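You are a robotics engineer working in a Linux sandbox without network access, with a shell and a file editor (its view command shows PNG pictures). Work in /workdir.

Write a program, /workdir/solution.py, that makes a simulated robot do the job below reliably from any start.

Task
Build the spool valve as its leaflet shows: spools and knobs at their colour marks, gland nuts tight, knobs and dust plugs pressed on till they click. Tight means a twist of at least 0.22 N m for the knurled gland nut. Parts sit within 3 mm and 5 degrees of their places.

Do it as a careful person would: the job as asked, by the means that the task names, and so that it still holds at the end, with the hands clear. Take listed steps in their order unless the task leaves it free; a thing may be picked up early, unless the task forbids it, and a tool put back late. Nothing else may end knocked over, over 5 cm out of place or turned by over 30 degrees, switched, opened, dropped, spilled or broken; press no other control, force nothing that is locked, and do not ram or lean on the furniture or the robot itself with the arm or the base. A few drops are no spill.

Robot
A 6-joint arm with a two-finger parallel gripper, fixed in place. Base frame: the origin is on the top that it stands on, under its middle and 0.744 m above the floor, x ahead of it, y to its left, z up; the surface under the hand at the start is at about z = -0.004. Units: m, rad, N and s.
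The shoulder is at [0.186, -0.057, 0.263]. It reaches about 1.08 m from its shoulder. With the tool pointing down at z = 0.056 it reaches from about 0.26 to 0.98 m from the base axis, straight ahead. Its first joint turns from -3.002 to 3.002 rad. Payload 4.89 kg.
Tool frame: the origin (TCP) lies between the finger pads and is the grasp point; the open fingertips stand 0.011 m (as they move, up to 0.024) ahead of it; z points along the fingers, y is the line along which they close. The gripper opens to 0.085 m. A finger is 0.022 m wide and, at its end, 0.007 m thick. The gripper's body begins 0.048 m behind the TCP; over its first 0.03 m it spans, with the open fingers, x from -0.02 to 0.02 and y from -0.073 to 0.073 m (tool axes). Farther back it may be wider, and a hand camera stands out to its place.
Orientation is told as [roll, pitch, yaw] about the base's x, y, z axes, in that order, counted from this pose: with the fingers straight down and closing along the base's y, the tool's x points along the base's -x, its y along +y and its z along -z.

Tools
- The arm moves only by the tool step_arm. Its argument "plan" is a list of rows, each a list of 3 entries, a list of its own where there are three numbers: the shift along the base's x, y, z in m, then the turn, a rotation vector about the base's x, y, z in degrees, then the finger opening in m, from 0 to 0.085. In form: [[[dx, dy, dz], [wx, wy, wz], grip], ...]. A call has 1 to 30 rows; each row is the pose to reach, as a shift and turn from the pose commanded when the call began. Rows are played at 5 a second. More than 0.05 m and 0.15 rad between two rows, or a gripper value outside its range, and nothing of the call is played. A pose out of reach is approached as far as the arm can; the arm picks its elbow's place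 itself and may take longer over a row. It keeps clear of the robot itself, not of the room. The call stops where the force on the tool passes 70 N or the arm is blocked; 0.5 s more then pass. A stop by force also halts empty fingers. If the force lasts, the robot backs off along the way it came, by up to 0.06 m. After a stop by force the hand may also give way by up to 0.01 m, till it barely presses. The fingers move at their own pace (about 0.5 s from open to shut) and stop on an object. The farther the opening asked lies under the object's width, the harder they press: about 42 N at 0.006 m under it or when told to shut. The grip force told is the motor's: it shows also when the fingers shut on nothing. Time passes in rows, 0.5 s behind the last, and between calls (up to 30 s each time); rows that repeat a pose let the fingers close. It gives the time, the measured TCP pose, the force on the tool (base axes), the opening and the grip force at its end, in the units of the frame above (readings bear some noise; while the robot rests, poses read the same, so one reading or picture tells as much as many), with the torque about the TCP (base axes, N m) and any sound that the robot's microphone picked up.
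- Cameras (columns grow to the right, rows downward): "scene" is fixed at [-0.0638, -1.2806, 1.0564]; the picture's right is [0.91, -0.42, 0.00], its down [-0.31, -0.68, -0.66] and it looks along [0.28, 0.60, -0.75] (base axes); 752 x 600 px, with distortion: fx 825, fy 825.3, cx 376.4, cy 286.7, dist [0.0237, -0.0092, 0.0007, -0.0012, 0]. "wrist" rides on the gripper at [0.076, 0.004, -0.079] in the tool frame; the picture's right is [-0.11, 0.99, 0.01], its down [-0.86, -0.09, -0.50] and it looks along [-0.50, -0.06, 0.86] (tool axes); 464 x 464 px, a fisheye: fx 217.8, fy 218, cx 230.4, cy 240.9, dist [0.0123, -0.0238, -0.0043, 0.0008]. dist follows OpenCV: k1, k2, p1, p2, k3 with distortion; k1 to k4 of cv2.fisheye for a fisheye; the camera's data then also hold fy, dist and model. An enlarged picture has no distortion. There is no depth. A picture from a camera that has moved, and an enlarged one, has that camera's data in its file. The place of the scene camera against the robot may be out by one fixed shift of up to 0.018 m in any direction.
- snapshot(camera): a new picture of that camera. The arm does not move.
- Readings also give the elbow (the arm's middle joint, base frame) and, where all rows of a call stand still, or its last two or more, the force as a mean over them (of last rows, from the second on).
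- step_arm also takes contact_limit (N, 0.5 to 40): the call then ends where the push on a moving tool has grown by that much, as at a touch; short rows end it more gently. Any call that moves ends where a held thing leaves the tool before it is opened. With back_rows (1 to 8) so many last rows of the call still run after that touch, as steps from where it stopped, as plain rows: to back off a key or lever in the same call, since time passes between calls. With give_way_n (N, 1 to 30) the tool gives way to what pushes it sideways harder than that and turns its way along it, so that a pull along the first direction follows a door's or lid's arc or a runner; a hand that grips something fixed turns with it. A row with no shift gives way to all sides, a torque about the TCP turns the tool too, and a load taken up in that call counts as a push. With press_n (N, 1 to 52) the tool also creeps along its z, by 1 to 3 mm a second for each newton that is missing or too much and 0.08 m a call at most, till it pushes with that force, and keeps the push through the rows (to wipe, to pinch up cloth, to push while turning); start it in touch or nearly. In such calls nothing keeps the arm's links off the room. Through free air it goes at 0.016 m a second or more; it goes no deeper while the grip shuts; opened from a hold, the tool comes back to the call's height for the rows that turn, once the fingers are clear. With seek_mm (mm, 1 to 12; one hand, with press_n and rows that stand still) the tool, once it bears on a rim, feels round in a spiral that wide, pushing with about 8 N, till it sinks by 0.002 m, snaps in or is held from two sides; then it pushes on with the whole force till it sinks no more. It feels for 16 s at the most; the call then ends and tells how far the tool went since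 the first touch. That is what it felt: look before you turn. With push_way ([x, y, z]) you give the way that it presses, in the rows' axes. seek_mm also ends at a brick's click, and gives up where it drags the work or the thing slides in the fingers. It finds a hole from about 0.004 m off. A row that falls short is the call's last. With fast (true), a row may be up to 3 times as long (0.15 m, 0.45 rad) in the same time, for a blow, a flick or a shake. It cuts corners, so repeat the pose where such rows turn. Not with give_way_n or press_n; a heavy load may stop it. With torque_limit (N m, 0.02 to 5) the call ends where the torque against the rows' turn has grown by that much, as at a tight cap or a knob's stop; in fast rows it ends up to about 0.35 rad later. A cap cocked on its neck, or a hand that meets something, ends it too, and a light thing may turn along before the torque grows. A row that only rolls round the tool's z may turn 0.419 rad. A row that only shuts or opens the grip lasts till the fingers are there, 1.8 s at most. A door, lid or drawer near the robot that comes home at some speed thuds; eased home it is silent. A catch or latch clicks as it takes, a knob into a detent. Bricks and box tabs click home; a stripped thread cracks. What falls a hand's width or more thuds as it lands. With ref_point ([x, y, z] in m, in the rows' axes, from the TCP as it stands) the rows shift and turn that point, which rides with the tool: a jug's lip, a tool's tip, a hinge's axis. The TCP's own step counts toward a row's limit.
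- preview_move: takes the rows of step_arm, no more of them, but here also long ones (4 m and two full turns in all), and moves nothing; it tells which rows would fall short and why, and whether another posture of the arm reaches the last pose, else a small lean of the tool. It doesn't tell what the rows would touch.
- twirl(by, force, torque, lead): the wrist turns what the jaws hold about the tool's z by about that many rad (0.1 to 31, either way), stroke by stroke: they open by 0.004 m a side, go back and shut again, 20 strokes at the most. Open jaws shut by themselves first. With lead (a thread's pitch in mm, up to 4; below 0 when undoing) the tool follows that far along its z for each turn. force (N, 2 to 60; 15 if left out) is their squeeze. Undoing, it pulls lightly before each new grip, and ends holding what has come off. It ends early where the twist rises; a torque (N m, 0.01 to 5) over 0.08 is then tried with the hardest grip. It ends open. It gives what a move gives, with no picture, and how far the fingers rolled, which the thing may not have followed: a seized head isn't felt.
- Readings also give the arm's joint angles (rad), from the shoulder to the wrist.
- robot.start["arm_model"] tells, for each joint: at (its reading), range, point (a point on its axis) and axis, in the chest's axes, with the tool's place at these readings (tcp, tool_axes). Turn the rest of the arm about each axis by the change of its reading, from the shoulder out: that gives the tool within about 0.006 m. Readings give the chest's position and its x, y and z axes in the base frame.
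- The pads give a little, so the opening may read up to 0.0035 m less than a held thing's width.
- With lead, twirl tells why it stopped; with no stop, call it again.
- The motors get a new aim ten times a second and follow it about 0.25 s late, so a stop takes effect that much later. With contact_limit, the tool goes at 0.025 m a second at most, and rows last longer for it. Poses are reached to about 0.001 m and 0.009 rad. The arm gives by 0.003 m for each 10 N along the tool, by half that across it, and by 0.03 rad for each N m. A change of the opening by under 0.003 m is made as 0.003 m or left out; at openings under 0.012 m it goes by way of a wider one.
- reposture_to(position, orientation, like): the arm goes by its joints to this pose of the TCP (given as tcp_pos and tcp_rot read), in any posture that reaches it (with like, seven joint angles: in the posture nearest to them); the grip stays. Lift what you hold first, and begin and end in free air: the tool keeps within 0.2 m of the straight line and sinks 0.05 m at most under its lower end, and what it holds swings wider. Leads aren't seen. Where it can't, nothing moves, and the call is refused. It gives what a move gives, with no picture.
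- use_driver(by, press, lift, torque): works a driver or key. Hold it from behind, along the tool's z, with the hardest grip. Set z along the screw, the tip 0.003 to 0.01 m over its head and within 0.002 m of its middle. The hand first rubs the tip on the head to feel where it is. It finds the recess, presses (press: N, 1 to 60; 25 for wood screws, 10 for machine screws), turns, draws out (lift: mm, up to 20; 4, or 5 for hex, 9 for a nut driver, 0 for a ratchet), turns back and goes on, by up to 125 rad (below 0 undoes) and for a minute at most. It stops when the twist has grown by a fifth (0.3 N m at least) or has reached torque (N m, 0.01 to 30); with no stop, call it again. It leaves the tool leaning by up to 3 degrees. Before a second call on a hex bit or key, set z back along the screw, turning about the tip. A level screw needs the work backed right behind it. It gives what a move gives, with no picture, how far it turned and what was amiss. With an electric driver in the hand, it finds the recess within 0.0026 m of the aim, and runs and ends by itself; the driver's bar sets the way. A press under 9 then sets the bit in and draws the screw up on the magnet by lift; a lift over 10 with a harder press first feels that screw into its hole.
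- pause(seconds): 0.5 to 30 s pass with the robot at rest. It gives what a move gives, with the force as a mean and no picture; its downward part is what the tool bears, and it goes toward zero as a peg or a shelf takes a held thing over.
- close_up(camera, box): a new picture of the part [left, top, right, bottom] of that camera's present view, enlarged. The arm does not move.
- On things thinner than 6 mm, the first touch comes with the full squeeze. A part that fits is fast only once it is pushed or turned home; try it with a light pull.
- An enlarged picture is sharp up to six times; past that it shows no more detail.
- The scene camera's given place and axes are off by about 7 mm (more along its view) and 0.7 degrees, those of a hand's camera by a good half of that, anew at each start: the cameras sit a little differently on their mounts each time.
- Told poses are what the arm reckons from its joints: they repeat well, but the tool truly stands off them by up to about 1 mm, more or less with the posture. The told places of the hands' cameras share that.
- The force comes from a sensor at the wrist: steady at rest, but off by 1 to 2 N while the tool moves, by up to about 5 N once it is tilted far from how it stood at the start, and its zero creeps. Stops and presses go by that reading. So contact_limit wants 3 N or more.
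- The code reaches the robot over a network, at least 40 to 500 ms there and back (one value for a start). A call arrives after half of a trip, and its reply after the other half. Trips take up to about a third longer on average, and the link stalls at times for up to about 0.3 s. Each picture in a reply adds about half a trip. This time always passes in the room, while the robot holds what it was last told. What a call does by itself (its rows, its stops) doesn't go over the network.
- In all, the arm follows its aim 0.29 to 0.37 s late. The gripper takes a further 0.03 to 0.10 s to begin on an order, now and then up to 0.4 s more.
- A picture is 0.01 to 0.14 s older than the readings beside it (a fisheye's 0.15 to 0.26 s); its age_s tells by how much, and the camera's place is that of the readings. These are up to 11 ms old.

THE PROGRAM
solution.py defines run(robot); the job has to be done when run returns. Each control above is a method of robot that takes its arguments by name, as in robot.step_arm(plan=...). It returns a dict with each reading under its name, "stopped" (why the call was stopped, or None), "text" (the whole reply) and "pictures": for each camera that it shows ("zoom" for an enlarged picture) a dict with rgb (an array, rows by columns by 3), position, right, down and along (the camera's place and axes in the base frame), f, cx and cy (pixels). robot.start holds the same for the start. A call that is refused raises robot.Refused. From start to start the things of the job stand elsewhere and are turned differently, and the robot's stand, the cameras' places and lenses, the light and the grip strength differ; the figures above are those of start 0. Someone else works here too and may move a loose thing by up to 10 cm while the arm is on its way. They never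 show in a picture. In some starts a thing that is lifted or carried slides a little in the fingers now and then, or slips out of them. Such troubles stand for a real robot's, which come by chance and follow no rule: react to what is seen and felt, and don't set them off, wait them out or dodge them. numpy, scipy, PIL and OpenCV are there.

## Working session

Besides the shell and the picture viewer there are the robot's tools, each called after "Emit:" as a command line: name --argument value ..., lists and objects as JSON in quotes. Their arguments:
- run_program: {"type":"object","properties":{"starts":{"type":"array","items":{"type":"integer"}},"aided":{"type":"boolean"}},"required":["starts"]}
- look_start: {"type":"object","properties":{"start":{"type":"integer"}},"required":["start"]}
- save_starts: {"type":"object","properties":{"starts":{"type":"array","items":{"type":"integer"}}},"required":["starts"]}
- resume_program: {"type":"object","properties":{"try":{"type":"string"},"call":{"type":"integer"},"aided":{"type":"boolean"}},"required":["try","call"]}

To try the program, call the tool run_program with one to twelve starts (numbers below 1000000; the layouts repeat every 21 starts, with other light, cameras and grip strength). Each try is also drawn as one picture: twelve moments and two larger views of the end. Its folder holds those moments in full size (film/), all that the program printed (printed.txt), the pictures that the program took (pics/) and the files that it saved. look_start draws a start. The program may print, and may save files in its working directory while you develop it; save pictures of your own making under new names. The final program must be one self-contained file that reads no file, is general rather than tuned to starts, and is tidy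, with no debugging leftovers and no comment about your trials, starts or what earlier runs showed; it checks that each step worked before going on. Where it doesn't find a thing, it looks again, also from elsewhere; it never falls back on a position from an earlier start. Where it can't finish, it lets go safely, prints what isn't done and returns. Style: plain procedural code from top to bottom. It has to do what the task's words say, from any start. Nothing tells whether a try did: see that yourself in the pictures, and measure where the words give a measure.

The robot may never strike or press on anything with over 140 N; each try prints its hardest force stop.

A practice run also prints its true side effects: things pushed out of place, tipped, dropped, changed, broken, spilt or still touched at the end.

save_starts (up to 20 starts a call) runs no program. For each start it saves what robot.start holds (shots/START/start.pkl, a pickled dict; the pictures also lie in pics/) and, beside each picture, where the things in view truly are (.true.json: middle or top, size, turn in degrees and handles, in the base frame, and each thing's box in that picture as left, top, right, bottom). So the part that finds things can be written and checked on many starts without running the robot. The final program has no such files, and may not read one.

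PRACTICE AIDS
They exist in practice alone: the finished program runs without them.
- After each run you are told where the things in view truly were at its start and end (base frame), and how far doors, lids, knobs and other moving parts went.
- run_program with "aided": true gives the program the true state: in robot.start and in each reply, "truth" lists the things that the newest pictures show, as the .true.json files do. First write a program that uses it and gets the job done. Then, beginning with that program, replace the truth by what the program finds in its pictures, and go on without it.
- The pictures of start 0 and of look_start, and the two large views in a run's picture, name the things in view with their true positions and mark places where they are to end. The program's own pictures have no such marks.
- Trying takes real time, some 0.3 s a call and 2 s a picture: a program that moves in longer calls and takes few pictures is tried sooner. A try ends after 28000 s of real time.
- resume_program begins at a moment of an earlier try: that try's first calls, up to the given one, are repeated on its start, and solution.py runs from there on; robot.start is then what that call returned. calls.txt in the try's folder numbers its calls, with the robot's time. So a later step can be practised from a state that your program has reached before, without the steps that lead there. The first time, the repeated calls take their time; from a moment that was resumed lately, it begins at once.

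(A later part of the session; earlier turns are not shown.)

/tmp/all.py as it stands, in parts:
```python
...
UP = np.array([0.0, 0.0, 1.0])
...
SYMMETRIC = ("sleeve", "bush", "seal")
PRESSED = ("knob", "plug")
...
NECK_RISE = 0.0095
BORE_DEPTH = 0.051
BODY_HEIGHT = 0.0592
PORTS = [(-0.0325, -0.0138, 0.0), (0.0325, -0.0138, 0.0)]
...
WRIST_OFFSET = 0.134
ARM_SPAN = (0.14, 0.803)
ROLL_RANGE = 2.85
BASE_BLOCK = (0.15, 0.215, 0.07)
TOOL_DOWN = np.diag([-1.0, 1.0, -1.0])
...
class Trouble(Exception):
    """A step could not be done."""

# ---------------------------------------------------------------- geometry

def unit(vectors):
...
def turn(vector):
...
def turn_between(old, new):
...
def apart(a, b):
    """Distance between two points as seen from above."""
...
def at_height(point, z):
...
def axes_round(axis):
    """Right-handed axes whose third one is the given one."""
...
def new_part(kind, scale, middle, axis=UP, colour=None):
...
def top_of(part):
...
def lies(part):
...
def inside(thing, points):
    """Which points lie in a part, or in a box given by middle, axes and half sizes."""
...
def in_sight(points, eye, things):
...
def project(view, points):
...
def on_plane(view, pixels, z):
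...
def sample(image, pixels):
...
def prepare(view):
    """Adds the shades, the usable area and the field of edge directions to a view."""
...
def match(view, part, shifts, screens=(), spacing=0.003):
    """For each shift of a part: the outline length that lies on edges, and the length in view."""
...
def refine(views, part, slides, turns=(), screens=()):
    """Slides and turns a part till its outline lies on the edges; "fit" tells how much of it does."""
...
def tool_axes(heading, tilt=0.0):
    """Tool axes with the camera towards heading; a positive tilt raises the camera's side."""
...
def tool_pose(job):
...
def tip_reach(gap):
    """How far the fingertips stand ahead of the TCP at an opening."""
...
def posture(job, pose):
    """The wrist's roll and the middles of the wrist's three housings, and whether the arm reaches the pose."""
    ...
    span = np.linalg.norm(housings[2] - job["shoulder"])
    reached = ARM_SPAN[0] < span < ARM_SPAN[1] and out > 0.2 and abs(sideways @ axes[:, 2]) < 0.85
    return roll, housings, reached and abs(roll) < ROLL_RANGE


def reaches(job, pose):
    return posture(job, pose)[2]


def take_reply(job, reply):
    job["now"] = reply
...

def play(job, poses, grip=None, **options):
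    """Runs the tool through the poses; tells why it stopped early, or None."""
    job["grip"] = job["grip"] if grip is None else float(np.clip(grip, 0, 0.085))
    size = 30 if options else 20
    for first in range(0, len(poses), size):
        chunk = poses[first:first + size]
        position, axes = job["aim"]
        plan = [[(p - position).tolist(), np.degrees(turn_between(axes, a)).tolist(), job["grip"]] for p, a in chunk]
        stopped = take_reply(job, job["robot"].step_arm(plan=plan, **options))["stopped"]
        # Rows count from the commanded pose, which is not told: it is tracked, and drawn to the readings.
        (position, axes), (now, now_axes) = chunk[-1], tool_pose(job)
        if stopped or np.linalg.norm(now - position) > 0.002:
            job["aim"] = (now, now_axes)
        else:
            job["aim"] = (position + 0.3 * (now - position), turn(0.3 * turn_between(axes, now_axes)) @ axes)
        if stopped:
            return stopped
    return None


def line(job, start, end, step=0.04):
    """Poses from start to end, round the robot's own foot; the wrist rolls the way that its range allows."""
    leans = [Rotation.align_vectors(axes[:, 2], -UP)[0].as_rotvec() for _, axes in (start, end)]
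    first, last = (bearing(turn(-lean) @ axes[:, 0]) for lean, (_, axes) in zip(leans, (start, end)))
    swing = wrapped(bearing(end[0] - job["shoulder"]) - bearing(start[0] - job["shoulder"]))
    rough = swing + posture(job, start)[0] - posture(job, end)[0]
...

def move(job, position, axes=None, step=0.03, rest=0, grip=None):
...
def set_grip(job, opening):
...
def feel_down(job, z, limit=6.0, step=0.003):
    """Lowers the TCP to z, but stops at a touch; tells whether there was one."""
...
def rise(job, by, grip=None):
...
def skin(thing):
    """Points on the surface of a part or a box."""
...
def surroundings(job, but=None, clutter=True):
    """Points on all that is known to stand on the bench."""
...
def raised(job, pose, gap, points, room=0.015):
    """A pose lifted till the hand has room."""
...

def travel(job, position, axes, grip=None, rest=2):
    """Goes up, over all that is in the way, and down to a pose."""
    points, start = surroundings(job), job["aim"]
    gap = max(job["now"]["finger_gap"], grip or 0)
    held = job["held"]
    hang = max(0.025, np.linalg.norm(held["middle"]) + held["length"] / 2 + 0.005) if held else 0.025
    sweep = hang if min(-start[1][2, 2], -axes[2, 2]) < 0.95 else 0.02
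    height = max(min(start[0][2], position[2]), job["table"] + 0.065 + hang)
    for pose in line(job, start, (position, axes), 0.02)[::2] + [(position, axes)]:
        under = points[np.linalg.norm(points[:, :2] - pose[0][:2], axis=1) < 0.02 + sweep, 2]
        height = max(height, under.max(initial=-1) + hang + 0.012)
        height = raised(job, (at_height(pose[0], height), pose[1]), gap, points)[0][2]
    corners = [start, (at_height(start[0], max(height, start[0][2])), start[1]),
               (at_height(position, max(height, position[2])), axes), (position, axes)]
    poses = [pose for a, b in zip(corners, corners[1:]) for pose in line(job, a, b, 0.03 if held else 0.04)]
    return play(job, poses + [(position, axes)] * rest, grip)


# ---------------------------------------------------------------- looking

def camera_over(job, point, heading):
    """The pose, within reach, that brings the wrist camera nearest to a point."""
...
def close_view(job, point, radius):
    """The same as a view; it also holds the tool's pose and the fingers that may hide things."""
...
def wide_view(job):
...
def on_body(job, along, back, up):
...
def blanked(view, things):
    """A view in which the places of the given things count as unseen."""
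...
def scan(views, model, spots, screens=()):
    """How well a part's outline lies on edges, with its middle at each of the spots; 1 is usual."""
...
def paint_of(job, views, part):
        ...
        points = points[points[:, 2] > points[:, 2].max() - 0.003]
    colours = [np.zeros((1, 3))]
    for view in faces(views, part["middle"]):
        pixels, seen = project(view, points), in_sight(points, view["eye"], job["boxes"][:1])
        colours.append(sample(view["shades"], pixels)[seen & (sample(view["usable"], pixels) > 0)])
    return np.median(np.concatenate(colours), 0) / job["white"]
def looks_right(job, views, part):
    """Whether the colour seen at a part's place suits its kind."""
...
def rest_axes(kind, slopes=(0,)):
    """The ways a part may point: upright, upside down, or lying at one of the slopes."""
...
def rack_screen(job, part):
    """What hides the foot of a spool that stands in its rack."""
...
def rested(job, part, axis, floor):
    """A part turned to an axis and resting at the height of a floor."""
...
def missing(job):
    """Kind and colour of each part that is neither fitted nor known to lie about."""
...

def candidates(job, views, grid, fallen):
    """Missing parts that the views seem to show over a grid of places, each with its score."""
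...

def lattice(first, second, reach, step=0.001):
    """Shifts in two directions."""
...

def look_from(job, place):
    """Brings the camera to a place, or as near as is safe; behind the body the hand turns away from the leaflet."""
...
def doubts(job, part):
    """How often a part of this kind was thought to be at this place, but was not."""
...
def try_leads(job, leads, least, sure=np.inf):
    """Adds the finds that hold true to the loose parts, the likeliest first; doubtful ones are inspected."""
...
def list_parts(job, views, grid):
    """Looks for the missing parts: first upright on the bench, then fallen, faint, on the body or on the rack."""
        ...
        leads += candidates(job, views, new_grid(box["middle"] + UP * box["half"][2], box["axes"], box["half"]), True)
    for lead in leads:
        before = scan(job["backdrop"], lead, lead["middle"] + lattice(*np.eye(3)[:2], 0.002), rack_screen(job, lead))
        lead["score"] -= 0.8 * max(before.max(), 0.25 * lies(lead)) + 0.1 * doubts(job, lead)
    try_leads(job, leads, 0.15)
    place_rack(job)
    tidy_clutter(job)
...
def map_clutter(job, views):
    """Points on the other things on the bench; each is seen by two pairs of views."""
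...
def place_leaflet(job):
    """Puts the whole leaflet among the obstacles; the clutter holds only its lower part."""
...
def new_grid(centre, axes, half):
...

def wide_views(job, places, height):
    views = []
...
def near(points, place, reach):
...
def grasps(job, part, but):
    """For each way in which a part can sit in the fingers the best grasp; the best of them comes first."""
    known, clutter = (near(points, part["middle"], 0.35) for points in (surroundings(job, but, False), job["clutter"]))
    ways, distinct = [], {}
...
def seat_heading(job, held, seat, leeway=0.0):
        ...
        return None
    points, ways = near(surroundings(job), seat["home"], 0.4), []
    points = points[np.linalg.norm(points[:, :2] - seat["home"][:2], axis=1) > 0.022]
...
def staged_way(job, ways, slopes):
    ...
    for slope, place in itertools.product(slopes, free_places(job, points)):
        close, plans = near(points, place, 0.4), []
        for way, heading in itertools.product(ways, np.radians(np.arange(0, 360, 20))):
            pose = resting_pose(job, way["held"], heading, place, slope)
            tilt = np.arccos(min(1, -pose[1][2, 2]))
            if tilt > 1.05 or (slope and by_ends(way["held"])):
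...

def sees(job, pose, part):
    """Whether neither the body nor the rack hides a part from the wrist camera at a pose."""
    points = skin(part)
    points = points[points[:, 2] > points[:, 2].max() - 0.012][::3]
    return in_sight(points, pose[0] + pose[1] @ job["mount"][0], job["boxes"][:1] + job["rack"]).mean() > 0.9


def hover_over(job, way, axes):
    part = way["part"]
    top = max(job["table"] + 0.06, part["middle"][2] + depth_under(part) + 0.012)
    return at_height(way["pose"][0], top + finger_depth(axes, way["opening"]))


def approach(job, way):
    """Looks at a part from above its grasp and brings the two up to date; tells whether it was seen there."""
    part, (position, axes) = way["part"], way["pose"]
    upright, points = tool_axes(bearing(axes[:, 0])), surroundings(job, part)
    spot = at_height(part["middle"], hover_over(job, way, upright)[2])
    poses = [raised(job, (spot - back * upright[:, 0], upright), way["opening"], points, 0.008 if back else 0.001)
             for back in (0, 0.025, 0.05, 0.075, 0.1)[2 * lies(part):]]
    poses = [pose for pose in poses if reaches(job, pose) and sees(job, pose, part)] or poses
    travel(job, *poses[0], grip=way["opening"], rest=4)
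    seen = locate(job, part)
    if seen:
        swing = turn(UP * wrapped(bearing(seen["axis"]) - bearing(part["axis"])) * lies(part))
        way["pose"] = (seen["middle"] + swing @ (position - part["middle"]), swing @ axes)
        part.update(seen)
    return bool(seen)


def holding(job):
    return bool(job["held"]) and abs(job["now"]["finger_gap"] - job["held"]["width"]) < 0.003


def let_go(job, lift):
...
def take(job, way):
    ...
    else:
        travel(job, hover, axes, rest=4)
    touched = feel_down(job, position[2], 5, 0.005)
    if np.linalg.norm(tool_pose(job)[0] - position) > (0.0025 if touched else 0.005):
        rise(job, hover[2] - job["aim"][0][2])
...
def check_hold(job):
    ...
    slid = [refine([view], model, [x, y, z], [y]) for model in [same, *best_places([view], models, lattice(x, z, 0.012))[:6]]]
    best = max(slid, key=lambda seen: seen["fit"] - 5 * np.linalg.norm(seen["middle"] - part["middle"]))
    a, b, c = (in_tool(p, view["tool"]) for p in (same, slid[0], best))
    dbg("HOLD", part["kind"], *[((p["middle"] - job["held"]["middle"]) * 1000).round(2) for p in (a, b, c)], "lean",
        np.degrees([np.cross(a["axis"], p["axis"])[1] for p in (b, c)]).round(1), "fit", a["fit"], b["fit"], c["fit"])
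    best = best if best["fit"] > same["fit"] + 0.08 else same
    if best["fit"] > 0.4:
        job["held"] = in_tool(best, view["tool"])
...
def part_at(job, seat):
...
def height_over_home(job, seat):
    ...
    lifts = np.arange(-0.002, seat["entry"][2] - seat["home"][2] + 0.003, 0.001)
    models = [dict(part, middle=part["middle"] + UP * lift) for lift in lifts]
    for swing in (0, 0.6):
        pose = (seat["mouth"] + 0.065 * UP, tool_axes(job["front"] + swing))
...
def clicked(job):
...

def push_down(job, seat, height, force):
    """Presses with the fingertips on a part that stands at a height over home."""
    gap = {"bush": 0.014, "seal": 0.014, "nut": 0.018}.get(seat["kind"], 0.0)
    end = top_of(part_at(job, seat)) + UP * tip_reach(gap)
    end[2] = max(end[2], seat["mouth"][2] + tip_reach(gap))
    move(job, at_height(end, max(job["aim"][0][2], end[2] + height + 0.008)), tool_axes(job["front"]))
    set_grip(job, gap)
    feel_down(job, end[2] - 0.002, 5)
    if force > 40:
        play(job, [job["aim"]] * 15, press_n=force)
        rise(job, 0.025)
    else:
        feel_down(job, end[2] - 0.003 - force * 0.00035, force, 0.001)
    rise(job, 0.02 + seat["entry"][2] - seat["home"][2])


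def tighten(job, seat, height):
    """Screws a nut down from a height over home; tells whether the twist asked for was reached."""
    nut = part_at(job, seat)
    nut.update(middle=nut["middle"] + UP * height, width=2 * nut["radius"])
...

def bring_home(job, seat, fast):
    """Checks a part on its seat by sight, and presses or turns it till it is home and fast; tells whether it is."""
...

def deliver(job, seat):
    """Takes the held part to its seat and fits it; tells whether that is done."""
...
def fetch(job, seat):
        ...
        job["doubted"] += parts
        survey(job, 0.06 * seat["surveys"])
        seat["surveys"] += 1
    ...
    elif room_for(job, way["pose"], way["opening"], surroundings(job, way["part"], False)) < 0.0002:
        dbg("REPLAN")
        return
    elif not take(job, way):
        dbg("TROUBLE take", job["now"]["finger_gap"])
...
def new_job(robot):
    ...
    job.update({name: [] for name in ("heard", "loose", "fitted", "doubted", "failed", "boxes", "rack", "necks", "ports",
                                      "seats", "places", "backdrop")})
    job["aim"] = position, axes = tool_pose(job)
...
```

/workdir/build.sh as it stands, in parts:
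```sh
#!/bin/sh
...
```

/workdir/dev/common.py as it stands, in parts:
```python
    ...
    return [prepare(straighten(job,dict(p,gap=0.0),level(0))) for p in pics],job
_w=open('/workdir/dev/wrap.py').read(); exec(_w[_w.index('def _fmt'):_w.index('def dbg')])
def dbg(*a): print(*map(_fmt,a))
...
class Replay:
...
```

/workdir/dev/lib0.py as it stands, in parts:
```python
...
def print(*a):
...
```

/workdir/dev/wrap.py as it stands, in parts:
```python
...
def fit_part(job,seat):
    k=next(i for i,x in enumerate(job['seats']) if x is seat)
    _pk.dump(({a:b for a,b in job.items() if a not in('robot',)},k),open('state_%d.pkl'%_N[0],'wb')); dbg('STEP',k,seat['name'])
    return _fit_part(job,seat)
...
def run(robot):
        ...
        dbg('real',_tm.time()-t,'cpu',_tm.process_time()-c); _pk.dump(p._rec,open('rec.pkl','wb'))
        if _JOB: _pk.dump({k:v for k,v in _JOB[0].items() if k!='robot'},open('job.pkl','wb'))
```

View /workdir/v/a.png

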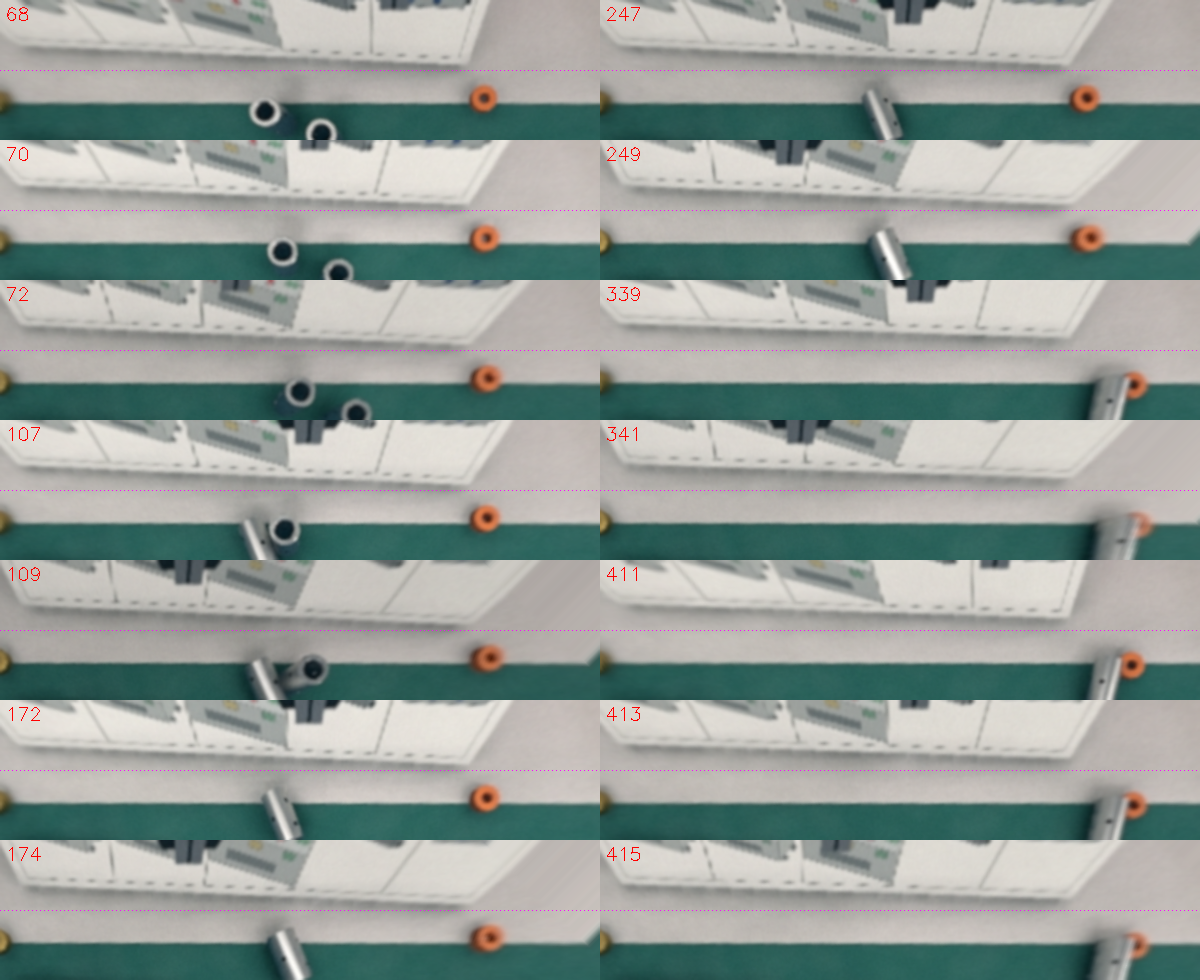

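```bash
cd /workdir && cp -r src /tmp/src_014 && python3 - <<'EOF'
def sub(p,a,b):
    s=open(p).read(); assert s.count(a)==1,(p,a,s.count(a)); open(p,'w').write(s.replace(a,b))
def between(p,a,b,new):
    s=open(p).read(); i=s.index(a); j=s.index(b,i) if b else len(s); open(p,'w').write(s[:i]+new+s[j:])
H,G,A,F,P,T,R=('src/%s.py'%n for n in('10_head','20_geom','30_arm','60_find','70_pick','80_fit','90_run'))
sub(H,'BORE_DEPTH = 0.051\n','')
sub(H,'ARM_SPAN = (0.14, 0.803)','ARM_SPAN = (0.155, 0.803)')
sub(A,'out > 0.2 and','out > 0.225 and')
sub(A,'''def reaches(job, pose):
    return posture(job, pose)[2]
''','''def reaches(job, pose):
    """Whether a pose is within reach, and not near one that the arm has fallen short of."""
    _, housings, reached = posture(job, pose)
    return reached and all(np.linalg.norm(housings[2] - housing) > 0.05 for housing in job["unreached"])
''')
between(A,'def play(','def line(','''def play(job, poses, grip=None, **options):
    """Runs the tool through the poses; tells why it stopped early or fell short, or None."""
    job["grip"] = job["grip"] if grip is None else float(np.clip(grip, 0, 0.085))
    size, short = 30 if options else 20, False
    for first in range(0, len(poses), size):
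        chunk = (line(job, job["aim"], poses[first])[:-1] * short + poses[first:first + size])[:30]
        position, axes = job["aim"]
        plan = [[(p - position).tolist(), np.degrees(turn_between(axes, a)).tolist(), job["grip"]] for p, a in chunk]
        reply = take_reply(job, job["robot"].step_arm(plan=plan, **options))
        # Rows count from the commanded pose, which is not told: it is tracked, and drawn to the readings.
        (position, axes), (now, now_axes) = poses[:first + size][-1], tool_pose(job)
        short = bool(np.linalg.norm(now - position) > 0.002 or np.linalg.norm(turn_between(axes, now_axes)) > 0.02)
        if reply["stopped"] or short:
            job["aim"] = (now, now_axes)
        else:
            job["aim"] = (position + 0.3 * (now - position), turn(0.3 * turn_between(axes, now_axes)) @ axes)
        if reply["stopped"]:
            return reply["stopped"]
    if short and "out of reach" in job["now"]["text"]:
        job["unreached"].append(posture(job, poses[-1])[1][2])
        return "out of reach"
    return None


''')
between(A,'def travel(',None,'''def travel(job, position, axes, grip=None, rest=2):
    """Goes up, over all that is in the way, and down to a pose; a part is carried low if all others are known."""
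    points, start = surroundings(job), job["aim"]
    gap = max(job["now"]["finger_gap"], grip or 0)
    held = job["held"]
    hang = max(0.025, np.linalg.norm(held["middle"]) + held["length"] / 2 + 0.005) if held else 0.025
    sweep = hang if min(-start[1][2, 2], -axes[2, 2]) < 0.95 else 0.02
    height = max(min(start[0][2], position[2]), job["table"] + 0.065 + hang)
    if apart(start[0], position) > 0.03 and (len(missing(job)) > 1 or not held):
        height = max(height, job["table"] + SAFE_HEIGHT)
    for pose in line(job, start, (position, axes), 0.02)[::2] + [(position, axes)]:
        under = points[np.linalg.norm(points[:, :2] - pose[0][:2], axis=1) < 0.02 + sweep, 2]
        height = max(height, under.max(initial=-1) + hang + 0.012)
        height = raised(job, (at_height(pose[0], height), pose[1]), gap, points)[0][2]
    corners = [start, (at_height(start[0], max(height, start[0][2])), start[1]),
               (at_height(position, max(height, position[2])), axes), (position, axes)]
    steps = (0.03, 0.03 if held else 0.04, 0.02)
    poses = [pose for a, b, step in zip(corners, corners[1:], steps) for pose in line(job, a, b, step)]
    return play(job, poses + [(position, axes)] * rest, grip)
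''')
sub(H,'BASE_BLOCK =','SAFE_HEIGHT = 0.16\nBASE_BLOCK =')
sub(R,'"seats", "places", "backdrop")','"seats", "places", "backdrop", "unreached")')

# --- finding
sub(F,'''        pixels, seen = project(view, points), in_sight(points, view["eye"], job["boxes"][:1])
''','''        pixels, seen = project(view, points), in_sight(points, view["eye"], screens)
''')
sub(F,'''    colours = [np.zeros((1, 3))]
''','''    colours, screens = [np.zeros((1, 3))], [box for box in job["boxes"][:1] if not inside(box, part["middle"])]
''')
between(F,'def candidates(','def lattice(','''def changed(views, points):
    """For each point, the share of the wide views on it in which it looks other than at first."""
    other, seen = np.zeros(len(points)), np.full(len(points), 1e-6)
    for view in views:
        pixels = project(view, points)[:, None] if len(points) < 1000 else project(view, points).reshape(100, -1, 2)
        weight = sample(view["usable"], pixels).ravel() * (unit(view["eye"] - points)[:, 2] > 0.7)
        other += weight * sample(view["changed"], pixels).ravel()
        seen += weight
    return other / seen


def candidates(job, views, grid, fallen):
    """Missing parts that the views seem to show over a grid of places, each with its score."""
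    found, active = [], np.maximum(changed(views, grid + 0.012 * UP), changed(views, grid + 0.05 * UP)) > 0.3
    for kind in (kind for kind in ORDER if kind in dict(missing(job)) and active.any()):
        models = [rested(job, new_part(kind, job["scale"], grid[0, 0]), axis, grid[0, 0, 2])
                  for axis in (rest_axes(kind) if fallen else [UP])]
        scores = np.zeros((len(models), *active.shape), np.float32)
        scores[:, active] = [scan(views, model, grid[active] + model["middle"] - grid[0, 0], rack_screen(job, model))
                             for model in models]
        best, which = scores.max(0), scores.argmax(0)
        peaks = np.argwhere((best == maximum_filter(best, 9)) & (best > 0.3))
        for cell in sorted(map(tuple, peaks), key=lambda cell: -best[cell])[:120]:
            model = models[which[cell]]
            for colour in sorted({colour for name, colour in missing(job) if name == kind}):
                part = dict(model, middle=at_height(grid[cell], model["middle"][2]), colour=colour)
                if looks_right(job, views, part):
                    found.append(dict(part, score=best[cell] * min(1, changed(views, skin(part)).mean() + 0.2)))
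    return found


def coarse(view, point, size):
    """A close view made smaller, so that a pixel has a size at a point and edges are found from farther off."""
    by = max(1, round(size * view["f"] / np.linalg.norm(point - view["eye"])))
    return prepare({**view, "rgb": cv2.resize(view["rgb"], None, fx=1 / by, fy=1 / by, interpolation=cv2.INTER_AREA),
                    "usable": cv2.resize(view["usable"], None, fx=1 / by, fy=1 / by),
                    "f": view["f"] / by, "centre": (view["centre"] + 0.5) / by - 0.5})


def best_places(views, models, shifts, screens=(), size=0.0006):
    """Each model at the shift that suits some close views best; the best model comes first."""
    views, placed = [coarse(view, models[0]["middle"], size) for view in views], []
    for model in models:
        found, length = np.sum([match(view, model, shifts, screens, 0.002) for view in views], 0)
        scores = found / (length + 0.03)
        placed.append(dict(model, middle=model["middle"] + shifts[scores.argmax()], score=scores.max()))
    return sorted(placed, key=lambda part: -part["score"])


''')
sub(F,'''    other, seen = np.zeros(len(points)), np.full(len(points), 1e-6)
    for view in views:
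        pixels = project(view, points)[:, None] if len(points) < 1000 else project(view, points).reshape(100, -1, 2)
        weight = sample(view["usable"], pixels).ravel() * (unit(view["eye"] - points)[:, 2] > 0.7)
        other += weight * sample(view["changed"], pixels).ravel()
''','''    other, seen = 0.0, 1e-6
    for view in views:
        pixels = project(view, points)
        weight = sample(view["usable"], pixels) * (unit(view["eye"] - points)[..., 2] > 0.7)
        other += weight * sample(view["changed"], pixels)
''')
between(F,'def look_from(','# ------','''def sees(job, pose, part):
    """Whether neither the body nor the rack hides a part from the wrist camera at a pose."""
    points = skin(part)
    points = points[points[:, 2] > points[:, 2].max() - 0.012][::3]
    return in_sight(points, pose[0] + pose[1] @ job["mount"][0], job["boxes"][:1] + job["rack"]).mean() > 0.9


def inspect(job, lead):
    """Looks at a doubtful find from several sides; gives the part as it rests there, or None."""
    views, points = [], surroundings(job)
    spot = at_height(lead["middle"], lead["floor"] + max(0.1, lead["length"] + 0.05))
    poses = [raised(job, (spot, tool_axes(job["front"] + swing)), 0, points) for swing in np.arange(-4, 5) * 0.7]
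    poses = [pose for pose in poses if reaches(job, pose)]
    poses = sorted([pose for pose in poses if sees(job, pose, lead)] or poses, key=lambda pose: posture(job, pose)[0])
    for pose in poses[::1 + (len(poses) > 5)]:
        travel(job, *pose, grip=0, rest=4)
        views.append(close_view(job, lead["middle"], lead["length"] / 2 + 0.035))
    if not views:
        return None
    others = [thing for thing in job["loose"] + job["fitted"] if apart(thing["middle"], lead["middle"]) < 0.05]
    screens = job["boxes"][:1] + (rack_screen(job, lead) or job["rack"])
    models = [rested(job, lead, axis, lead["floor"]) for axis in rest_axes(lead["kind"], (-0.6, -0.3, 0, 0.3, 0.6))]
    models = best_places(views, models, lattice(*np.eye(3)[:2], 0.018, 0.0012), screens, 0.0012)
    plain = [model for model in models if not 0.1 < abs(model["axis"][2]) < 0.9]
    fits = [refine(views, model, np.eye(3), axes_round(model["axis"]).T[:2], screens + others)
            for model in models[:8] + plain[:6]]
    part = max(fits, key=lambda part: part["fit"])
    dbg("INSPECT", lead, "->", part, looks_right(job, views, part), len(views), [p["fit"] for p in fits])
    if not lies(part):
        part["axis"] = UP * (1 if part["kind"] in SYMMETRIC else np.sign(part["axis"][2]))
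    return dict(part, inspected=part["fit"]) if part["fit"] > 0.52 and looks_right(job, views, part) else None


''')
between(P,'def sees(','def hover_over','')
sub(F,'''    for lead in leads:
        before = scan(job["backdrop"], lead, lead["middle"] + lattice(*np.eye(3)[:2], 0.002), rack_screen(job, lead))
        lead["score"] -= 0.8 * max(before.max(), 0.25 * lies(lead)) + 0.1 * doubts(job, lead)
    try_leads(job, leads, 0.15)
''','''    try_leads(job, [dict(lead, score=lead["score"] - 0.05 * doubts(job, lead)) for lead in leads], 0.25)
''')
between(F,'def wide_views(',None,'''def lookout(job, along, back):
    """A pose with the camera high over a place; far behind the body the hand turns away from the leaflet."""
    place = at_height(on_body(job, along, back, 0), job["table"] + 0.27)
    return raised(job, camera_over(job, place, job["front"] + np.pi * (back > 0.1)), 0, surroundings(job))


def compared(job, view):
    """Adds to a wide view where it differs from the one that the first survey took from the same place."""
    view["changed"] = np.ones(view["usable"].shape, np.float32)
    for before in (before for before in job["backdrop"] if np.linalg.norm(before["eye"] - view["eye"]) < 0.005):
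        pixels = project(before, on_plane(view, np.indices(view["usable"].shape).T, job["table"]))
        old, new = (np.log(shades + 25.0) for shades in (sample(before["shades"], pixels), view["shades"]))
        new -= np.median((new - old)[view["usable"] > 0], 0)
        gap = np.maximum(new - cv2.dilate(old, None), cv2.erode(old, None) - new).max(2)
        view["changed"] = cv2.blur(np.float32((gap > 0.1) | (sample(before["usable"], pixels) == 0)), (9, 9))
    return view


def wide_views(job, poses):
    views = []
    for pose in poses:
        travel(job, *pose, grip=0, rest=4)
        views.append(compared(job, dict(wide_view(job), tool=pose)))
    return views


def survey(job, widen=0.0):
    """Looks over the whole bench and lists the loose parts and the clutter anew."""
    row = np.arange(-0.32 - widen, 0.41 + widen, 0.08)
    poses = [lookout(job, u, -0.11 - widen) for u in row] + [lookout(job, u, 0.085 + widen / 2) for u in row[::-1]]
    views = wide_views(job, [view["tool"] for view in job["backdrop"] if not widen] or poses)
    job["loose"] = []
    map_clutter(job, views)
    place_leaflet(job)
    list_parts(job, views, new_grid(on_body(job, 0.04, -0.04 - widen, -BODY_HEIGHT), job["axes"], np.add((0.54, 0.3), widen)))
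    job["places"] += [part["middle"][:2] for part in job["loose"]]
    for view in views * (not job["backdrop"]):
        usable = blanked(view, job["loose"])["usable"] * (not missing(job))
        job["backdrop"].append(dict(view, shades=np.uint8(view["shades"]), usable=usable, rgb=None, edges=None, changed=None, picture=None))


def look_round(job, point):
    """Looks again at the bench near a point, where something has moved or fallen."""
    aside = [abs((view["eye"] - point) @ job["axes"][:, 0]) for view in job["backdrop"]]
    views = wide_views(job, [job["backdrop"][k]["tool"] for k in sorted(np.argsort(aside)[:8])])
    job["loose"] = [part for part in job["loose"] if apart(part["middle"], point) > 0.15]
    centre = on_body(job, (point - job["origin"]) @ job["axes"][:, 0], -0.04, -BODY_HEIGHT)
    list_parts(job, views, new_grid(centre, job["axes"], (0.3, 0.3)))
    dbg("TRUTH", [(t["name"], t["centre"], t["tilt"]) for t in _TRUTH if t["tilt"] > 5], "missing", missing(job))
''')

# --- picking
sub(P,'near(points, part["middle"], 0.35)','near(points, part["middle"], 0.5)')
sub(P,'near(points, place, 0.4)','near(points, place, 0.5)')
sub(P,'near(surroundings(job), seat["home"], 0.4)','near(surroundings(job), seat["home"], 0.5)')
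sub(P,'np.arccos(min(1, -pose[1][2, 2]))','np.arccos(np.clip(-pose[1][2, 2], -1, 1))')
sub(P,'''    else:
        travel(job, hover, axes, rest=4)
''','''    elif travel(job, hover, axes, rest=4):
        return False
''')
sub(P,'''    best = max(slid, key=lambda seen: seen["fit"] - 5 * np.linalg.norm(seen["middle"] - part["middle"]))
''','''    merits = [seen["fit"] - 0.04 - 15 * np.linalg.norm(seen["middle"] - part["middle"])
              - 0.5 * np.linalg.norm(seen["axis"] - part["axis"]) for seen in slid]
    best = slid[np.argmax(merits)]
''')
sub(P,'''    best = best if best["fit"] > same["fit"] + 0.08 else same
''','''    best = best if max(merits) > same["fit"] else same
''')

# --- fitting
sub(T,'''    models = [dict(part, middle=part["middle"] + UP * lift) for lift in lifts]
''','''    if seat["kind"] == "sleeve":
        lifts = lifts[np.abs(top_of(part)[2] + lifts - seat["mouth"][2]) > 0.005]
    models = [dict(part, middle=part["middle"] + UP * lift) for lift in lifts]
''')
between(T,'def push_down(','def tighten','''def push_down(job, seat, height, force):
    """Presses with the fingertips on a part that stands at a height over home; tells the height felt at the end."""
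    gap = {"bush": 0.014, "seal": 0.014, "nut": 0.018}.get(seat["kind"], 0.0)
    end = top_of(part_at(job, seat)) + UP * tip_reach(gap)
    end[2] = max(end[2], seat["mouth"][2] + tip_reach(gap))
    move(job, at_height(end, max(job["aim"][0][2], end[2] + height + 0.008)), tool_axes(job["front"]))
    set_grip(job, gap)
    feel_down(job, end[2] - 0.002, 5)
    if force > 40:
        play(job, [job["aim"]] * 15, press_n=force)
    else:
        feel_down(job, end[2] - 0.003 - force * 0.00035, force, 0.001)
    felt = tool_pose(job)[0][2] - end[2]
    rise(job, 0.025)
    rise(job, 0.01 + seat["entry"][2] - seat["home"][2])
    return felt


''')
between(T,'def bring_home(','def deliver','''def height_by_touch(job, seat):
    """For a part that is not seen on its seat: its height over home as felt; None if it is found elsewhere or gone."""
    wanted = missing(job).count((seat["kind"], seat["colour"]))
    look_round(job, seat["home"])
    if missing(job).count((seat["kind"], seat["colour"])) < wanted:
        return None
    height = seat["entry"][2] - seat["home"][2]
    travel(job, top_of(part_at(job, seat)) + UP * (height + 0.04), tool_axes(job["front"]))
    height = push_down(job, seat, height, 8)
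    return height if height > -0.003 else None


def bring_home(job, seat, fast):
    """Checks a part on its seat, and presses or turns it till it is home and fast; tells whether it is there."""
    for force in (38, 52, 52, None):
        height = height_over_home(job, seat)
        if height is None:
            height = height_by_touch(job, seat)
        if height is None or (fast and height < 0.0025):
            return height is not None
        dbg("HELP", seat["name"], height, fast)
        if force is None:
            raise Trouble(f"the {seat['name']} does not go home")
        if seat["kind"] == "nut" and height < 0.009:
            fast = tighten(job, seat, height)
        else:
            push_down(job, seat, height, force if seat["kind"] in PRESSED else force / 2)
            fast = fast or (seat["kind"] in PRESSED and clicked(job))


''')
sub(T,'''        dbg("REPLAN")
        return
''','''        dbg("REPLAN")
        job["failed"].append(way["pose"])
''')
sub(T,'survey(job, 0.06 * seat["surveys"])','survey(job, 0.08 * seat["surveys"])')
EOF
cat src/*.py > /tmp/all.py; python3 dev/names.py /tmp/all.py | grep -v 'dbg\|unused local'; grep -h HOLD runs/013_*/log.txt | awk '{if ($(NF)-$(NF-2)>0.06) print}' | cut -c1-200
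```

```text
undefined _TRUTH in look_round
undefined _JOB in run
unused globals {'run'}
long lines [611, 985, 1094, 1098, 1219, 1275, 1292, 1350, 1363, 1385, 1424, 1447, 1448, 1578, 1612]
#316 HOLD knob [0.64, 0.1, 0.0] [0.54, 0.12, 1.67] [2.2, 0.03, 1.93] lean [-3.6, 4.6] fit 0.4644 0.5901 0.9315
```

```bash
cd /workdir && sed -i 's/other, seen = 0.0, 1e-6/other, seen = 1e-6, 1e-6/' src/60_find.py && python3 - <<'EOF'
p='/workdir/dev/wrap.py'; s=open(p).read()
s=s.replace("if a not in('robot',)}","if a not in('robot','backdrop')}").replace("if k!='robot'}","if k not in('robot','backdrop')}")
open(p,'w').write(s)
EOF
cat > dev/t28.py <<'EOF'
exec(open('/workdir/dev/common.py').read())
_TRUTH=[]
def inspect(job,lead): dbg('  lead',lead); return lead if lead['score']>0.55 and not lies(lead) else None
_d=dbg; dbg=lambda *a: _d(*a) if a[0]!='FOUND' else None
for arg in sys.argv[1:]:
    run,a=arg.split(':'); a=int(a)
    R=Replay(run); job=dict(R.job); fitted=[p for p in job['fitted'] if p['kind']=='neck']+[part_at(job,job['seats'][0])]
    job.update(failed=[],doubted=[],backdrop=[],leaflet=np.zeros((0,3)),places=[],rack=[],unreached=[],fitted=list(job['necks']))
    W=[i for i,r in enumerate(R.rec) if i and 'wrist' in r['pictures']]
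    idx=W[:20]
    wide_views=lambda job,poses:[compared(job,dict(R.view(i),tool=None)) for i in idx]
    t=time.time(); survey(job); print(run,len(job['loose']),missing(job),time.time()-t,len(job['leaflet']),len(job['rack']))
    if a:
        idx=[i for i in W if i>a][:20]; job['fitted']=fitted
        t=time.time(); survey(job); print(run,len(job['loose']),missing(job),time.time()-t)
EOF
(timeout 500 python3 -u dev/t28.py 014_start29:389 013_start0:0 > /tmp/a.txt 2>&1 & timeout 500 python3 -u dev/t28.py 014_start28:381 013_start2:0 > /tmp/b.txt 2>&1; wait); cat /tmp/a.txt /tmp/b.txt | cut -c1-200 | tail -40
```

```text
  lead <spool green [0.5533, -0.0173, 0.0472] ax[0.0, 0.0, 1.0] score=0.6981>
  lead <spool red [0.5124, 0.0181, 0.0472] ax[0.0, 0.0, 1.0] score=0.6035>
014_start29 20 [] 25.414536714553833 1470 1
  lead <spool green [0.5518, -0.0159, 0.0472] ax[0.0, 0.0, 1.0] score=0.7818>
  lead <spool red [0.5124, 0.0181, 0.0472] ax[0.0, 0.0, 1.0] score=0.6693>
  lead <sleeve  [0.3863, -0.1843, 0.004] ax[-0.966, 0.259, 0.0] score=0.5532>
  lead <sleeve  [0.5773, -0.0494, 0.0443] ax[0.0, 0.0, 1.0] score=0.2619>
014_start29 17 [('sleeve', None), ('sleeve', None)] 137.3458707332611
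  lead <spool green [0.4776, -0.2355, 0.0516] ax[0.0, 0.0, 1.0] score=0.769>
  lead <sleeve  [0.1957, -0.3882, 0.021] ax[0.0, 0.0, 1.0] score=0.5468>
  lead <sleeve  [0.2678, -1.0645, 0.0085] ax[1.0, 0.0, 0.0] score=0.6881>
  lead <sleeve  [0.3198, -1.062, 0.0085] ax[0.966, 0.259, 0.0] score=0.6551>
  lead <sleeve  [0.2159, -0.1797, 0.0085] ax[0.966, 0.259, 0.0] score=0.5254>
  lead <sleeve  [0.2192, -0.2175, 0.0085] ax[0.966, 0.259, 0.0] score=0.5121>
  lead <sleeve  [0.1676, -0.2019, 0.0085] ax[1.0, 0.0, 0.0] score=0.5001>
013_start0 19 [('sleeve', None)] 53.86354351043701 1410 1
  lead <spool red [0.3902, 0.1592, 0.0457] ax[0.0, 0.0, 1.0] score=0.7657>
014_start28 20 [] 24.861234426498413 1500 1
  lead <sleeve  [0.7511, -0.1308, 0.003] ax[0.866, 0.5, 0.0] score=1.027>
  lead <spool red [0.3888, 0.1578, 0.0457] ax[0.0, 0.0, 1.0] score=0.7473>
  lead <sleeve  [0.109, -0.1508, 0.003] ax[1.0, 0.0, 0.0] score=0.5085>
  lead <sleeve  [0.3525, -0.0924, 0.003] ax[0.707, 0.707, 0.0] score=0.3635>
  lead <sleeve  [0.6019, 0.0311, 0.003] ax[-0.707, 0.707, 0.0] score=0.3582>
  lead <sleeve  [0.6342, -0.0214, 0.003] ax[0.707, 0.707, 0.0] score=0.3567>
014_start28 17 [('sleeve', None), ('sleeve', None)] 140.06247115135193
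  lead <spool yellow [0.4097, -0.2284, 0.048] ax[0.0, 0.0, 1.0] score=0.7931>
013_start2 20 [] 25.96783995628357 1410 1
```

```bash
cd /workdir && ./build.sh dev/drop.py && python3 -c "import solution"; rm -f log.txt
```

```text
(no output)
```

Emit:
run_program --starts '[21,22,28,29]' --aided true

```text
start 21: the program ran to its end; ended at 4535 s after 1867 calls; force stops 0; side effects: none; picture: runs/016_start21/film.png
truly, at the start (base frame, m): steel sleeve middle [0.302, -0.198, 0.021], turned -122.0 degrees; brass guide bush middle [0.365, -0.27, 0.001], turned 87.0 degrees; seal ring middle [0.494, -0.476, 0.0], turned 166.0 degrees; red-banded spool middle [0.458, -0.284, 0.052], turned 12.0 degrees; steel sleeve middle [0.197, -0.388, 0.021], turned -59.0 degrees; brass guide bush middle [0.452, -0.574, 0.001], turned -69.0 degrees; seal ring middle [0.387, -0.659, 0.0], turned -107.0 degrees; yellow-banded spool middle [0.438, -0.333, 0.052], turned -106.0 degrees; steel sleeve middle [0.217, -0.329, 0.021], turned 73.0 degrees; brass guide bush middle [0.227, -0.238, 0.001], turned 16.0 degrees; seal ring middle [0.543, -0.699, 0.0], turned 35.0 degrees; green-banded spool middle [0.479, -0.235, 0.052], turned 93.0 degrees; knurled gland nut middle [0.279, -0.844, 0.006], turned 167.0 degrees; red knob middle [0.309, -0.485, 0.01], turned -132.0 degrees; knurled gland nut middle [0.344, -0.698, 0.006], turned 63.0 degrees; yellow knob middle [0.256, -0.698, 0.01], turned -57.0 degrees
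truly, at the end (base frame, m): red-banded spool middle [0.387, -0.41, 0.054], turned 12.0 degrees; yellow-banded spool middle [0.393, -0.475, 0.054], turned -107.0 degrees; green-banded spool middle [0.398, -0.54, 0.054], turned -95.0 degrees; knurled gland nut middle [0.393, -0.475, 0.068], turned -7.0 degrees; red knob middle [0.387, -0.41, 0.107], turned -152.0 degrees; knurled gland nut middle [0.387, -0.41, 0.067], turned -157.0 degrees; yellow knob middle [0.452, -0.874, 0.01], turned -154.0 degrees; knurled gland nut middle [0.398, -0.541, 0.067], turned -95.0 degrees; green knob middle [0.398, -0.54, 0.107], turned -150.0 degrees; dust plug middle [0.14, -0.519, 0.006], turned 111.0 degrees; dust plug middle [0.342, -0.447, 0.058], turned -128.0 degrees; wooden caddy middle [0.345, 0.029, 0.009], turned -45.0 degrees; cleaner bottle middle [0.382, 0.257, 0.041], turned -105.0 degrees; dusting brush middle [0.287, 0.276, 0.039], turned -39.0 degrees; deburring stone middle [0.244, 0.253, 0.017], turned -68.0 degrees; care kit leaflet middle [0.615, 0.277, 0.124], turned -85.0 degrees
FAILED the knob at yellow was not found
Stopped, because row 11 steps farther than a row can; nothing moved. Not done: knob at yellow, plug in port T.

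start 22: the program ran to its end; ended at 3728 s after 1546 calls; force stops 0; side effects: none; picture: runs/016_start22/film.png
truly, at the start (base frame, m): steel sleeve middle [0.466, -0.657, 0.023], turned 84.0 degrees; brass guide bush middle [0.432, -0.696, 0.003], turned -118.0 degrees; seal ring middle [0.397, -0.595, 0.002], turned -96.0 degrees; red-banded spool middle [0.383, -0.328, 0.053], turned -88.0 degrees; steel sleeve middle [0.453, -0.328, 0.023], turned -35.0 degrees; brass guide bush middle [0.445, -0.621, 0.003], turned -56.0 degrees; seal ring middle [0.372, -0.439, 0.002], turned 171.0 degrees; yellow-banded spool middle [0.4, -0.278, 0.053], turned 161.0 degrees; steel sleeve middle [0.3, -0.348, 0.023], turned 11.0 degrees; brass guide bush middle [0.399, -0.554, 0.003], turned 1.0 degrees; seal ring middle [0.217, -0.583, 0.002], turned -111.0 degrees; green-banded spool middle [0.366, -0.378, 0.053], turned -68.0 degrees; knurled gland nut middle [0.169, -0.865, 0.008], turned 134.0 degrees; red knob middle [0.201, -0.766, 0.011], turned -74.0 degrees; knurled gland nut middle [0.184, -0.674, 0.008], turned 89.0 degrees; yellow knob middle [0.376, -0.859, 0.011], turned 117.0 degrees
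truly, at the end (base frame, m): 
FAILED the nut at green was not found
FAILED the plug in port P was not found
FAILED the plug in port T was not found
The valve is built.

start 28: the program ran to its end; ended at 1235 s after 502 calls; force stops 0; side effects: none; picture: runs/016_start28/film.png
truly, at the start (base frame, m): steel sleeve middle [0.604, 0.024, 0.016], turned 48.0 degrees; brass guide bush middle [0.334, -0.022, -0.004], turned -86.0 degrees; seal ring middle [0.341, 0.112, -0.005], turned -33.0 degrees; red-banded spool middle [0.39, 0.158, 0.046], turned 112.0 degrees; steel sleeve middle [0.623, -0.022, 0.016], turned 21.0 degrees; brass guide bush middle [0.462, -0.141, -0.004], turned -29.0 degrees; seal ring middle [0.76, -0.097, -0.005], turned -143.0 degrees; yellow-banded spool middle [0.424, 0.117, 0.046], turned -66.0 degrees; steel sleeve middle [0.42, -0.058, 0.016], turned -31.0 degrees; brass guide bush middle [0.418, 0.241, -0.004], turned -50.0 degrees; seal ring middle [0.612, -0.267, -0.005], turned 79.0 degrees; green-banded spool middle [0.457, 0.077, 0.046], turned -126.0 degrees; knurled gland nut middle [0.671, -0.179, 0.001], turned -44.0 degrees; red knob middle [0.548, -0.291, 0.004], turned 93.0 degrees; knurled gland nut middle [0.614, -0.178, 0.001], turned 139.0 degrees; yellow knob middle [0.726, -0.288, 0.004], turned 33.0 degrees
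truly, at the end (base frame, m): steel sleeve middle [0.491, -0.019, 0.023], turned -32.0 degrees; brass guide bush middle [0.333, -0.023, -0.004], turned -84.0 degrees; seal ring middle [0.341, 0.113, -0.005], turned -33.0 degrees; red-banded spool middle [0.491, -0.019, 0.048], turned 80.0 degrees; steel sleeve middle [0.583, -0.111, 0.023], turned -145.0 degrees; brass guide bush middle [0.462, -0.141, -0.004], turned -29.0 degrees; seal ring middle [0.76, -0.097, -0.005], turned -143.0 degrees; yellow-banded spool middle [0.537, -0.065, 0.048], turned 43.0 degrees; steel sleeve middle [0.537, -0.065, 0.023], turned -34.0 degrees; brass guide bush middle [0.418, 0.241, -0.004], turned -50.0 degrees; seal ring middle [0.612, -0.267, -0.005], turned 79.0 degrees; green-banded spool middle [0.131, 0.073, -0.001], turned -20.0 degrees; knurled gland nut middle [0.671, -0.179, 0.001], turned -44.0 degrees; red knob middle [0.548, -0.291, 0.004], turned 93.0 degrees; knurled gland nut middle [0.614, -0.178, 0.001], turned 139.0 degrees; yellow knob middle [0.726, -0.288, 0.004], turned 33.0 degrees
Stopped, because row 19 steps farther than a row can; nothing moved. Not done: spool at green, bush at red, bush at yellow, bush at green, seal at red, seal at yellow, seal at green, nut at red, nut at yellow, nut at green, knob at red, knob at yellow, knob at green, plug in port P, plug in port T.

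start 29: the program ran to its end; ended at 4379 s after 1624 calls; force stops 0; side effects: valve nut on the floor; picture: runs/016_start29/film.png
truly, at the start (base frame, m): steel sleeve middle [0.792, -0.246, 0.017], turned 125.0 degrees; brass guide bush middle [0.47, -0.04, -0.003], turned 15.0 degrees; seal ring middle [0.697, -0.131, -0.004], turned 16.0 degrees; red-banded spool middle [0.513, 0.018, 0.047], turned 66.0 degrees; steel sleeve middle [0.474, -0.194, 0.017], turned -147.0 degrees; brass guide bush middle [0.778, -0.536, -0.003], turned 136.0 degrees; seal ring middle [0.871, -0.332, -0.004], turned -93.0 degrees; yellow-banded spool middle [0.595, -0.05, 0.047], turned -121.0 degrees; steel sleeve middle [0.389, -0.114, 0.017], turned 164.0 degrees; brass guide bush middle [0.427, -0.134, -0.003], turned -54.0 degrees; seal ring middle [0.642, -0.34, -0.004], turned 155.0 degrees; green-banded spool middle [0.554, -0.016, 0.047], turned -73.0 degrees; knurled gland nut middle [0.529, -0.273, 0.002], turned -32.0 degrees; red knob middle [0.769, -0.337, 0.005], turned 17.0 degrees; knurled gland nut middle [0.841, -0.485, 0.002], turned 43.0 degrees; yellow knob middle [0.631, -0.433, 0.005], turned 134.0 degrees
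truly, at the end (base frame, m): seal ring middle [0.697, -0.131, -0.004], turned 16.0 degrees; red-banded spool middle [0.632, -0.163, 0.049], turned 62.0 degrees; steel sleeve middle [0.546, -0.194, 0.004], turned 52.0 degrees; brass guide bush middle [0.778, -0.536, -0.003], turned 136.0 degrees; yellow-banded spool middle [0.679, -0.207, 0.049], turned -89.0 degrees; green-banded spool middle [0.554, -0.016, 0.047], turned -73.0 degrees; knurled gland nut middle [0.632, -0.162, 0.063], turned 179.0 degrees; red knob middle [0.906, -0.358, 0.006], turned 54.0 degrees; yellow knob middle [0.679, -0.207, 0.102], turned 10.0 degrees; knurled gland nut middle [0.68, -0.207, 0.063], turned 26.0 degrees; green knob middle [0.751, -0.474, 0.005], turned 75.0 degrees; dust plug middle [0.757, -0.587, 0.001], turned -86.0 degrees; dust plug middle [0.623, -0.22, 0.054], turned 37.0 degrees; spool holder middle [0.554, -0.016, 0.006], turned -40.0 degrees; valve leaflet middle [0.906, -0.019, 0.129], turned -46.0 degrees; wooden caddy middle [0.28, 0.106, 0.005], turned -38.0 degrees
FAILED the sleeve at green was not found
FAILED the knob at red was not found
FAILED the plug in port T was not found
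The valve is built.
```

```bash
cd /workdir; cat > dev/sum.py <<'EOF'
import sys,re,glob
for f in sorted(glob.glob(f'/workdir/runs/{sys.argv[1]}*/log.txt')):
    out=[]
    for l in open(f):
        m=re.match(r'#(\d+) (\w+) ?(.*)',l)
        if not m: continue
        if m[2]=='STEP': w=m[3].split(); out.append('%s/%s@%s:'%(w[1],w[-1][0],m[1])); continue
        if not out: out.append('pre:')
        c={'TAKE':'t' if l.rstrip().endswith('None') else 'T','DROP':'D','INSPECT':'i','FOUND':'','TRUTH':'L','SET':'S','REPLAN':'R','INSERT':'n','HELP':'H','FAILED':'!!','Traceback':'XX'}.get(m[2],'')
        if m[2]=='TROUBLE': c='W' if 'no way' in l else 'k' if 'take' in l else 'A' if 'aside' in l else '' if out[-1].endswith('D') else 'd'
        if m[2]=='SEATED': c='' if l.rstrip().endswith('True') and float(m[3].split('] ')[1].split()[0])>0.55 else 'u'
        out[-1]+=c
    print(f.split('/')[-2],' '.join(o for o in out if not o.endswith(':tn') and o!='pre:'))
EOF
python3 dev/sum.py 016; for s in 21 28; do grep -B3 -A1 'withdraw' runs/016_start$s/log.txt | tail -6 | cut -c1-230; done
```

```text
016_start21 pre:i sleeve/r@86:tDiiLtn sleeve/g@160:TDiiiiLTSWiiiiTSWiiiiWiiiiiiTSTASiLtn spool/g@626:tDiLtn bush/g@701:tDLtn seal/r@740:tDuuiLtn seal/g@808:tDuuiLtn nut/r@860:tDLtn nut/y@902:tDLtn knob/r@962:tDiLTASiLtn knob/y@1050:tDuuLWtLWWi!! knob/g@1256:tnH plug/T@1294:TSTkiLTkiLTkiLTkiLTkiLTkiLTkiLTkiLTkiLTkiLTkiLTkiLTkiLTkiLTkLWWW
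016_start22 sleeve/r@79:tDLtn sleeve/g@130:tDiiiLTSTStn spool/r@221:tdLtn bush/y@299:tDLtn seal/r@352:tDiLtn seal/g@414:tDLtn nut/r@456:tDiiiiiLtn nut/g@568:WiiiiiiWitiiiiLWiiiiii!! knob/r@896:tDuuiLWiWitn knob/g@1075: plug/P@1075:tDiLtiLTAAAAAAdLTSTLWWitLWi!! plug/T@1387:WWWi!!
016_start28 pre:i sleeve/r@89:tDuuiiiLtn sleeve/y@164:tD sleeve/g@177:WiiTStn spool/r@264:tDuuiLtn spool/y@315:tDuuiLtn spool/g@367:tDLWiWiW
016_start29 pre:ii sleeve/r@96:tDiiLtn sleeve/y@158:tDuuiiiiiiLtn sleeve/g@261:WiiiiWiiiiWiiii!! spool/y@538:tD spool/g@551: bush/g@577: seal/r@577:tDLtn seal/y@615:tRtDLtn seal/g@655: nut/y@673:tDiiiiiLTStn nut/g@778: knob/r@778:tiLWiiiiiWiiiiWiiiii!! knob/y@1092:tDiiiiiLtiiiiiLTStn knob/g@1265: plug/P@1265:tRtn plug/T@1282:tDiiLtiiiLWiiWiiiiWiiii!!
--
  1863 survey/wide_views/wide_view snapshot
  1864 survey/wide_views/travel {'plan': 9} t 4503.0 [0.4053, 0.0184, 0.1851] [0.0, 0.002, -3.056] F [-2.72, -0.76, -2.51] Tz -0.06 g 0.0 30.8 
  1865 survey/wide_views/wide_view snapshot
  1866 withdraw/rise/move {'plan': 5} t 4535.2 [0.4045, 0.0188, 0.2465] [-0.004, -0.004, -3.056] F [-3.1, -0.7, -3.2] Tz -0.07 g 0.0 30.8 
#1866 real 4166 cpu 1000
  500 try_leads/inspect/close_view close_up
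#500 INSPECT <spool green [0.5355, -0.1048, 0.0573] ax[0.707, -0.707, 0.0] score=0.3188> -> <spool green [0.5278, -0.1178, 0.0828] ax[-0.702, 0.402, 0.587] fit=0.1995 score=0.1517> False 4 [0.1844, 0.1465, 0.1024, 0.09187, 0.1426,
#500 TROUBLE no way []
  501 withdraw/rise/move {'plan': 3} t 1234.9 [0.5357, -0.1045, 0.241] [-0.004, 0.002, -2.012] F [1.3, -0.9, -1.0] Tz -0.01 g 0.0 26.3 
#501 real 1457 cpu 622.3
```

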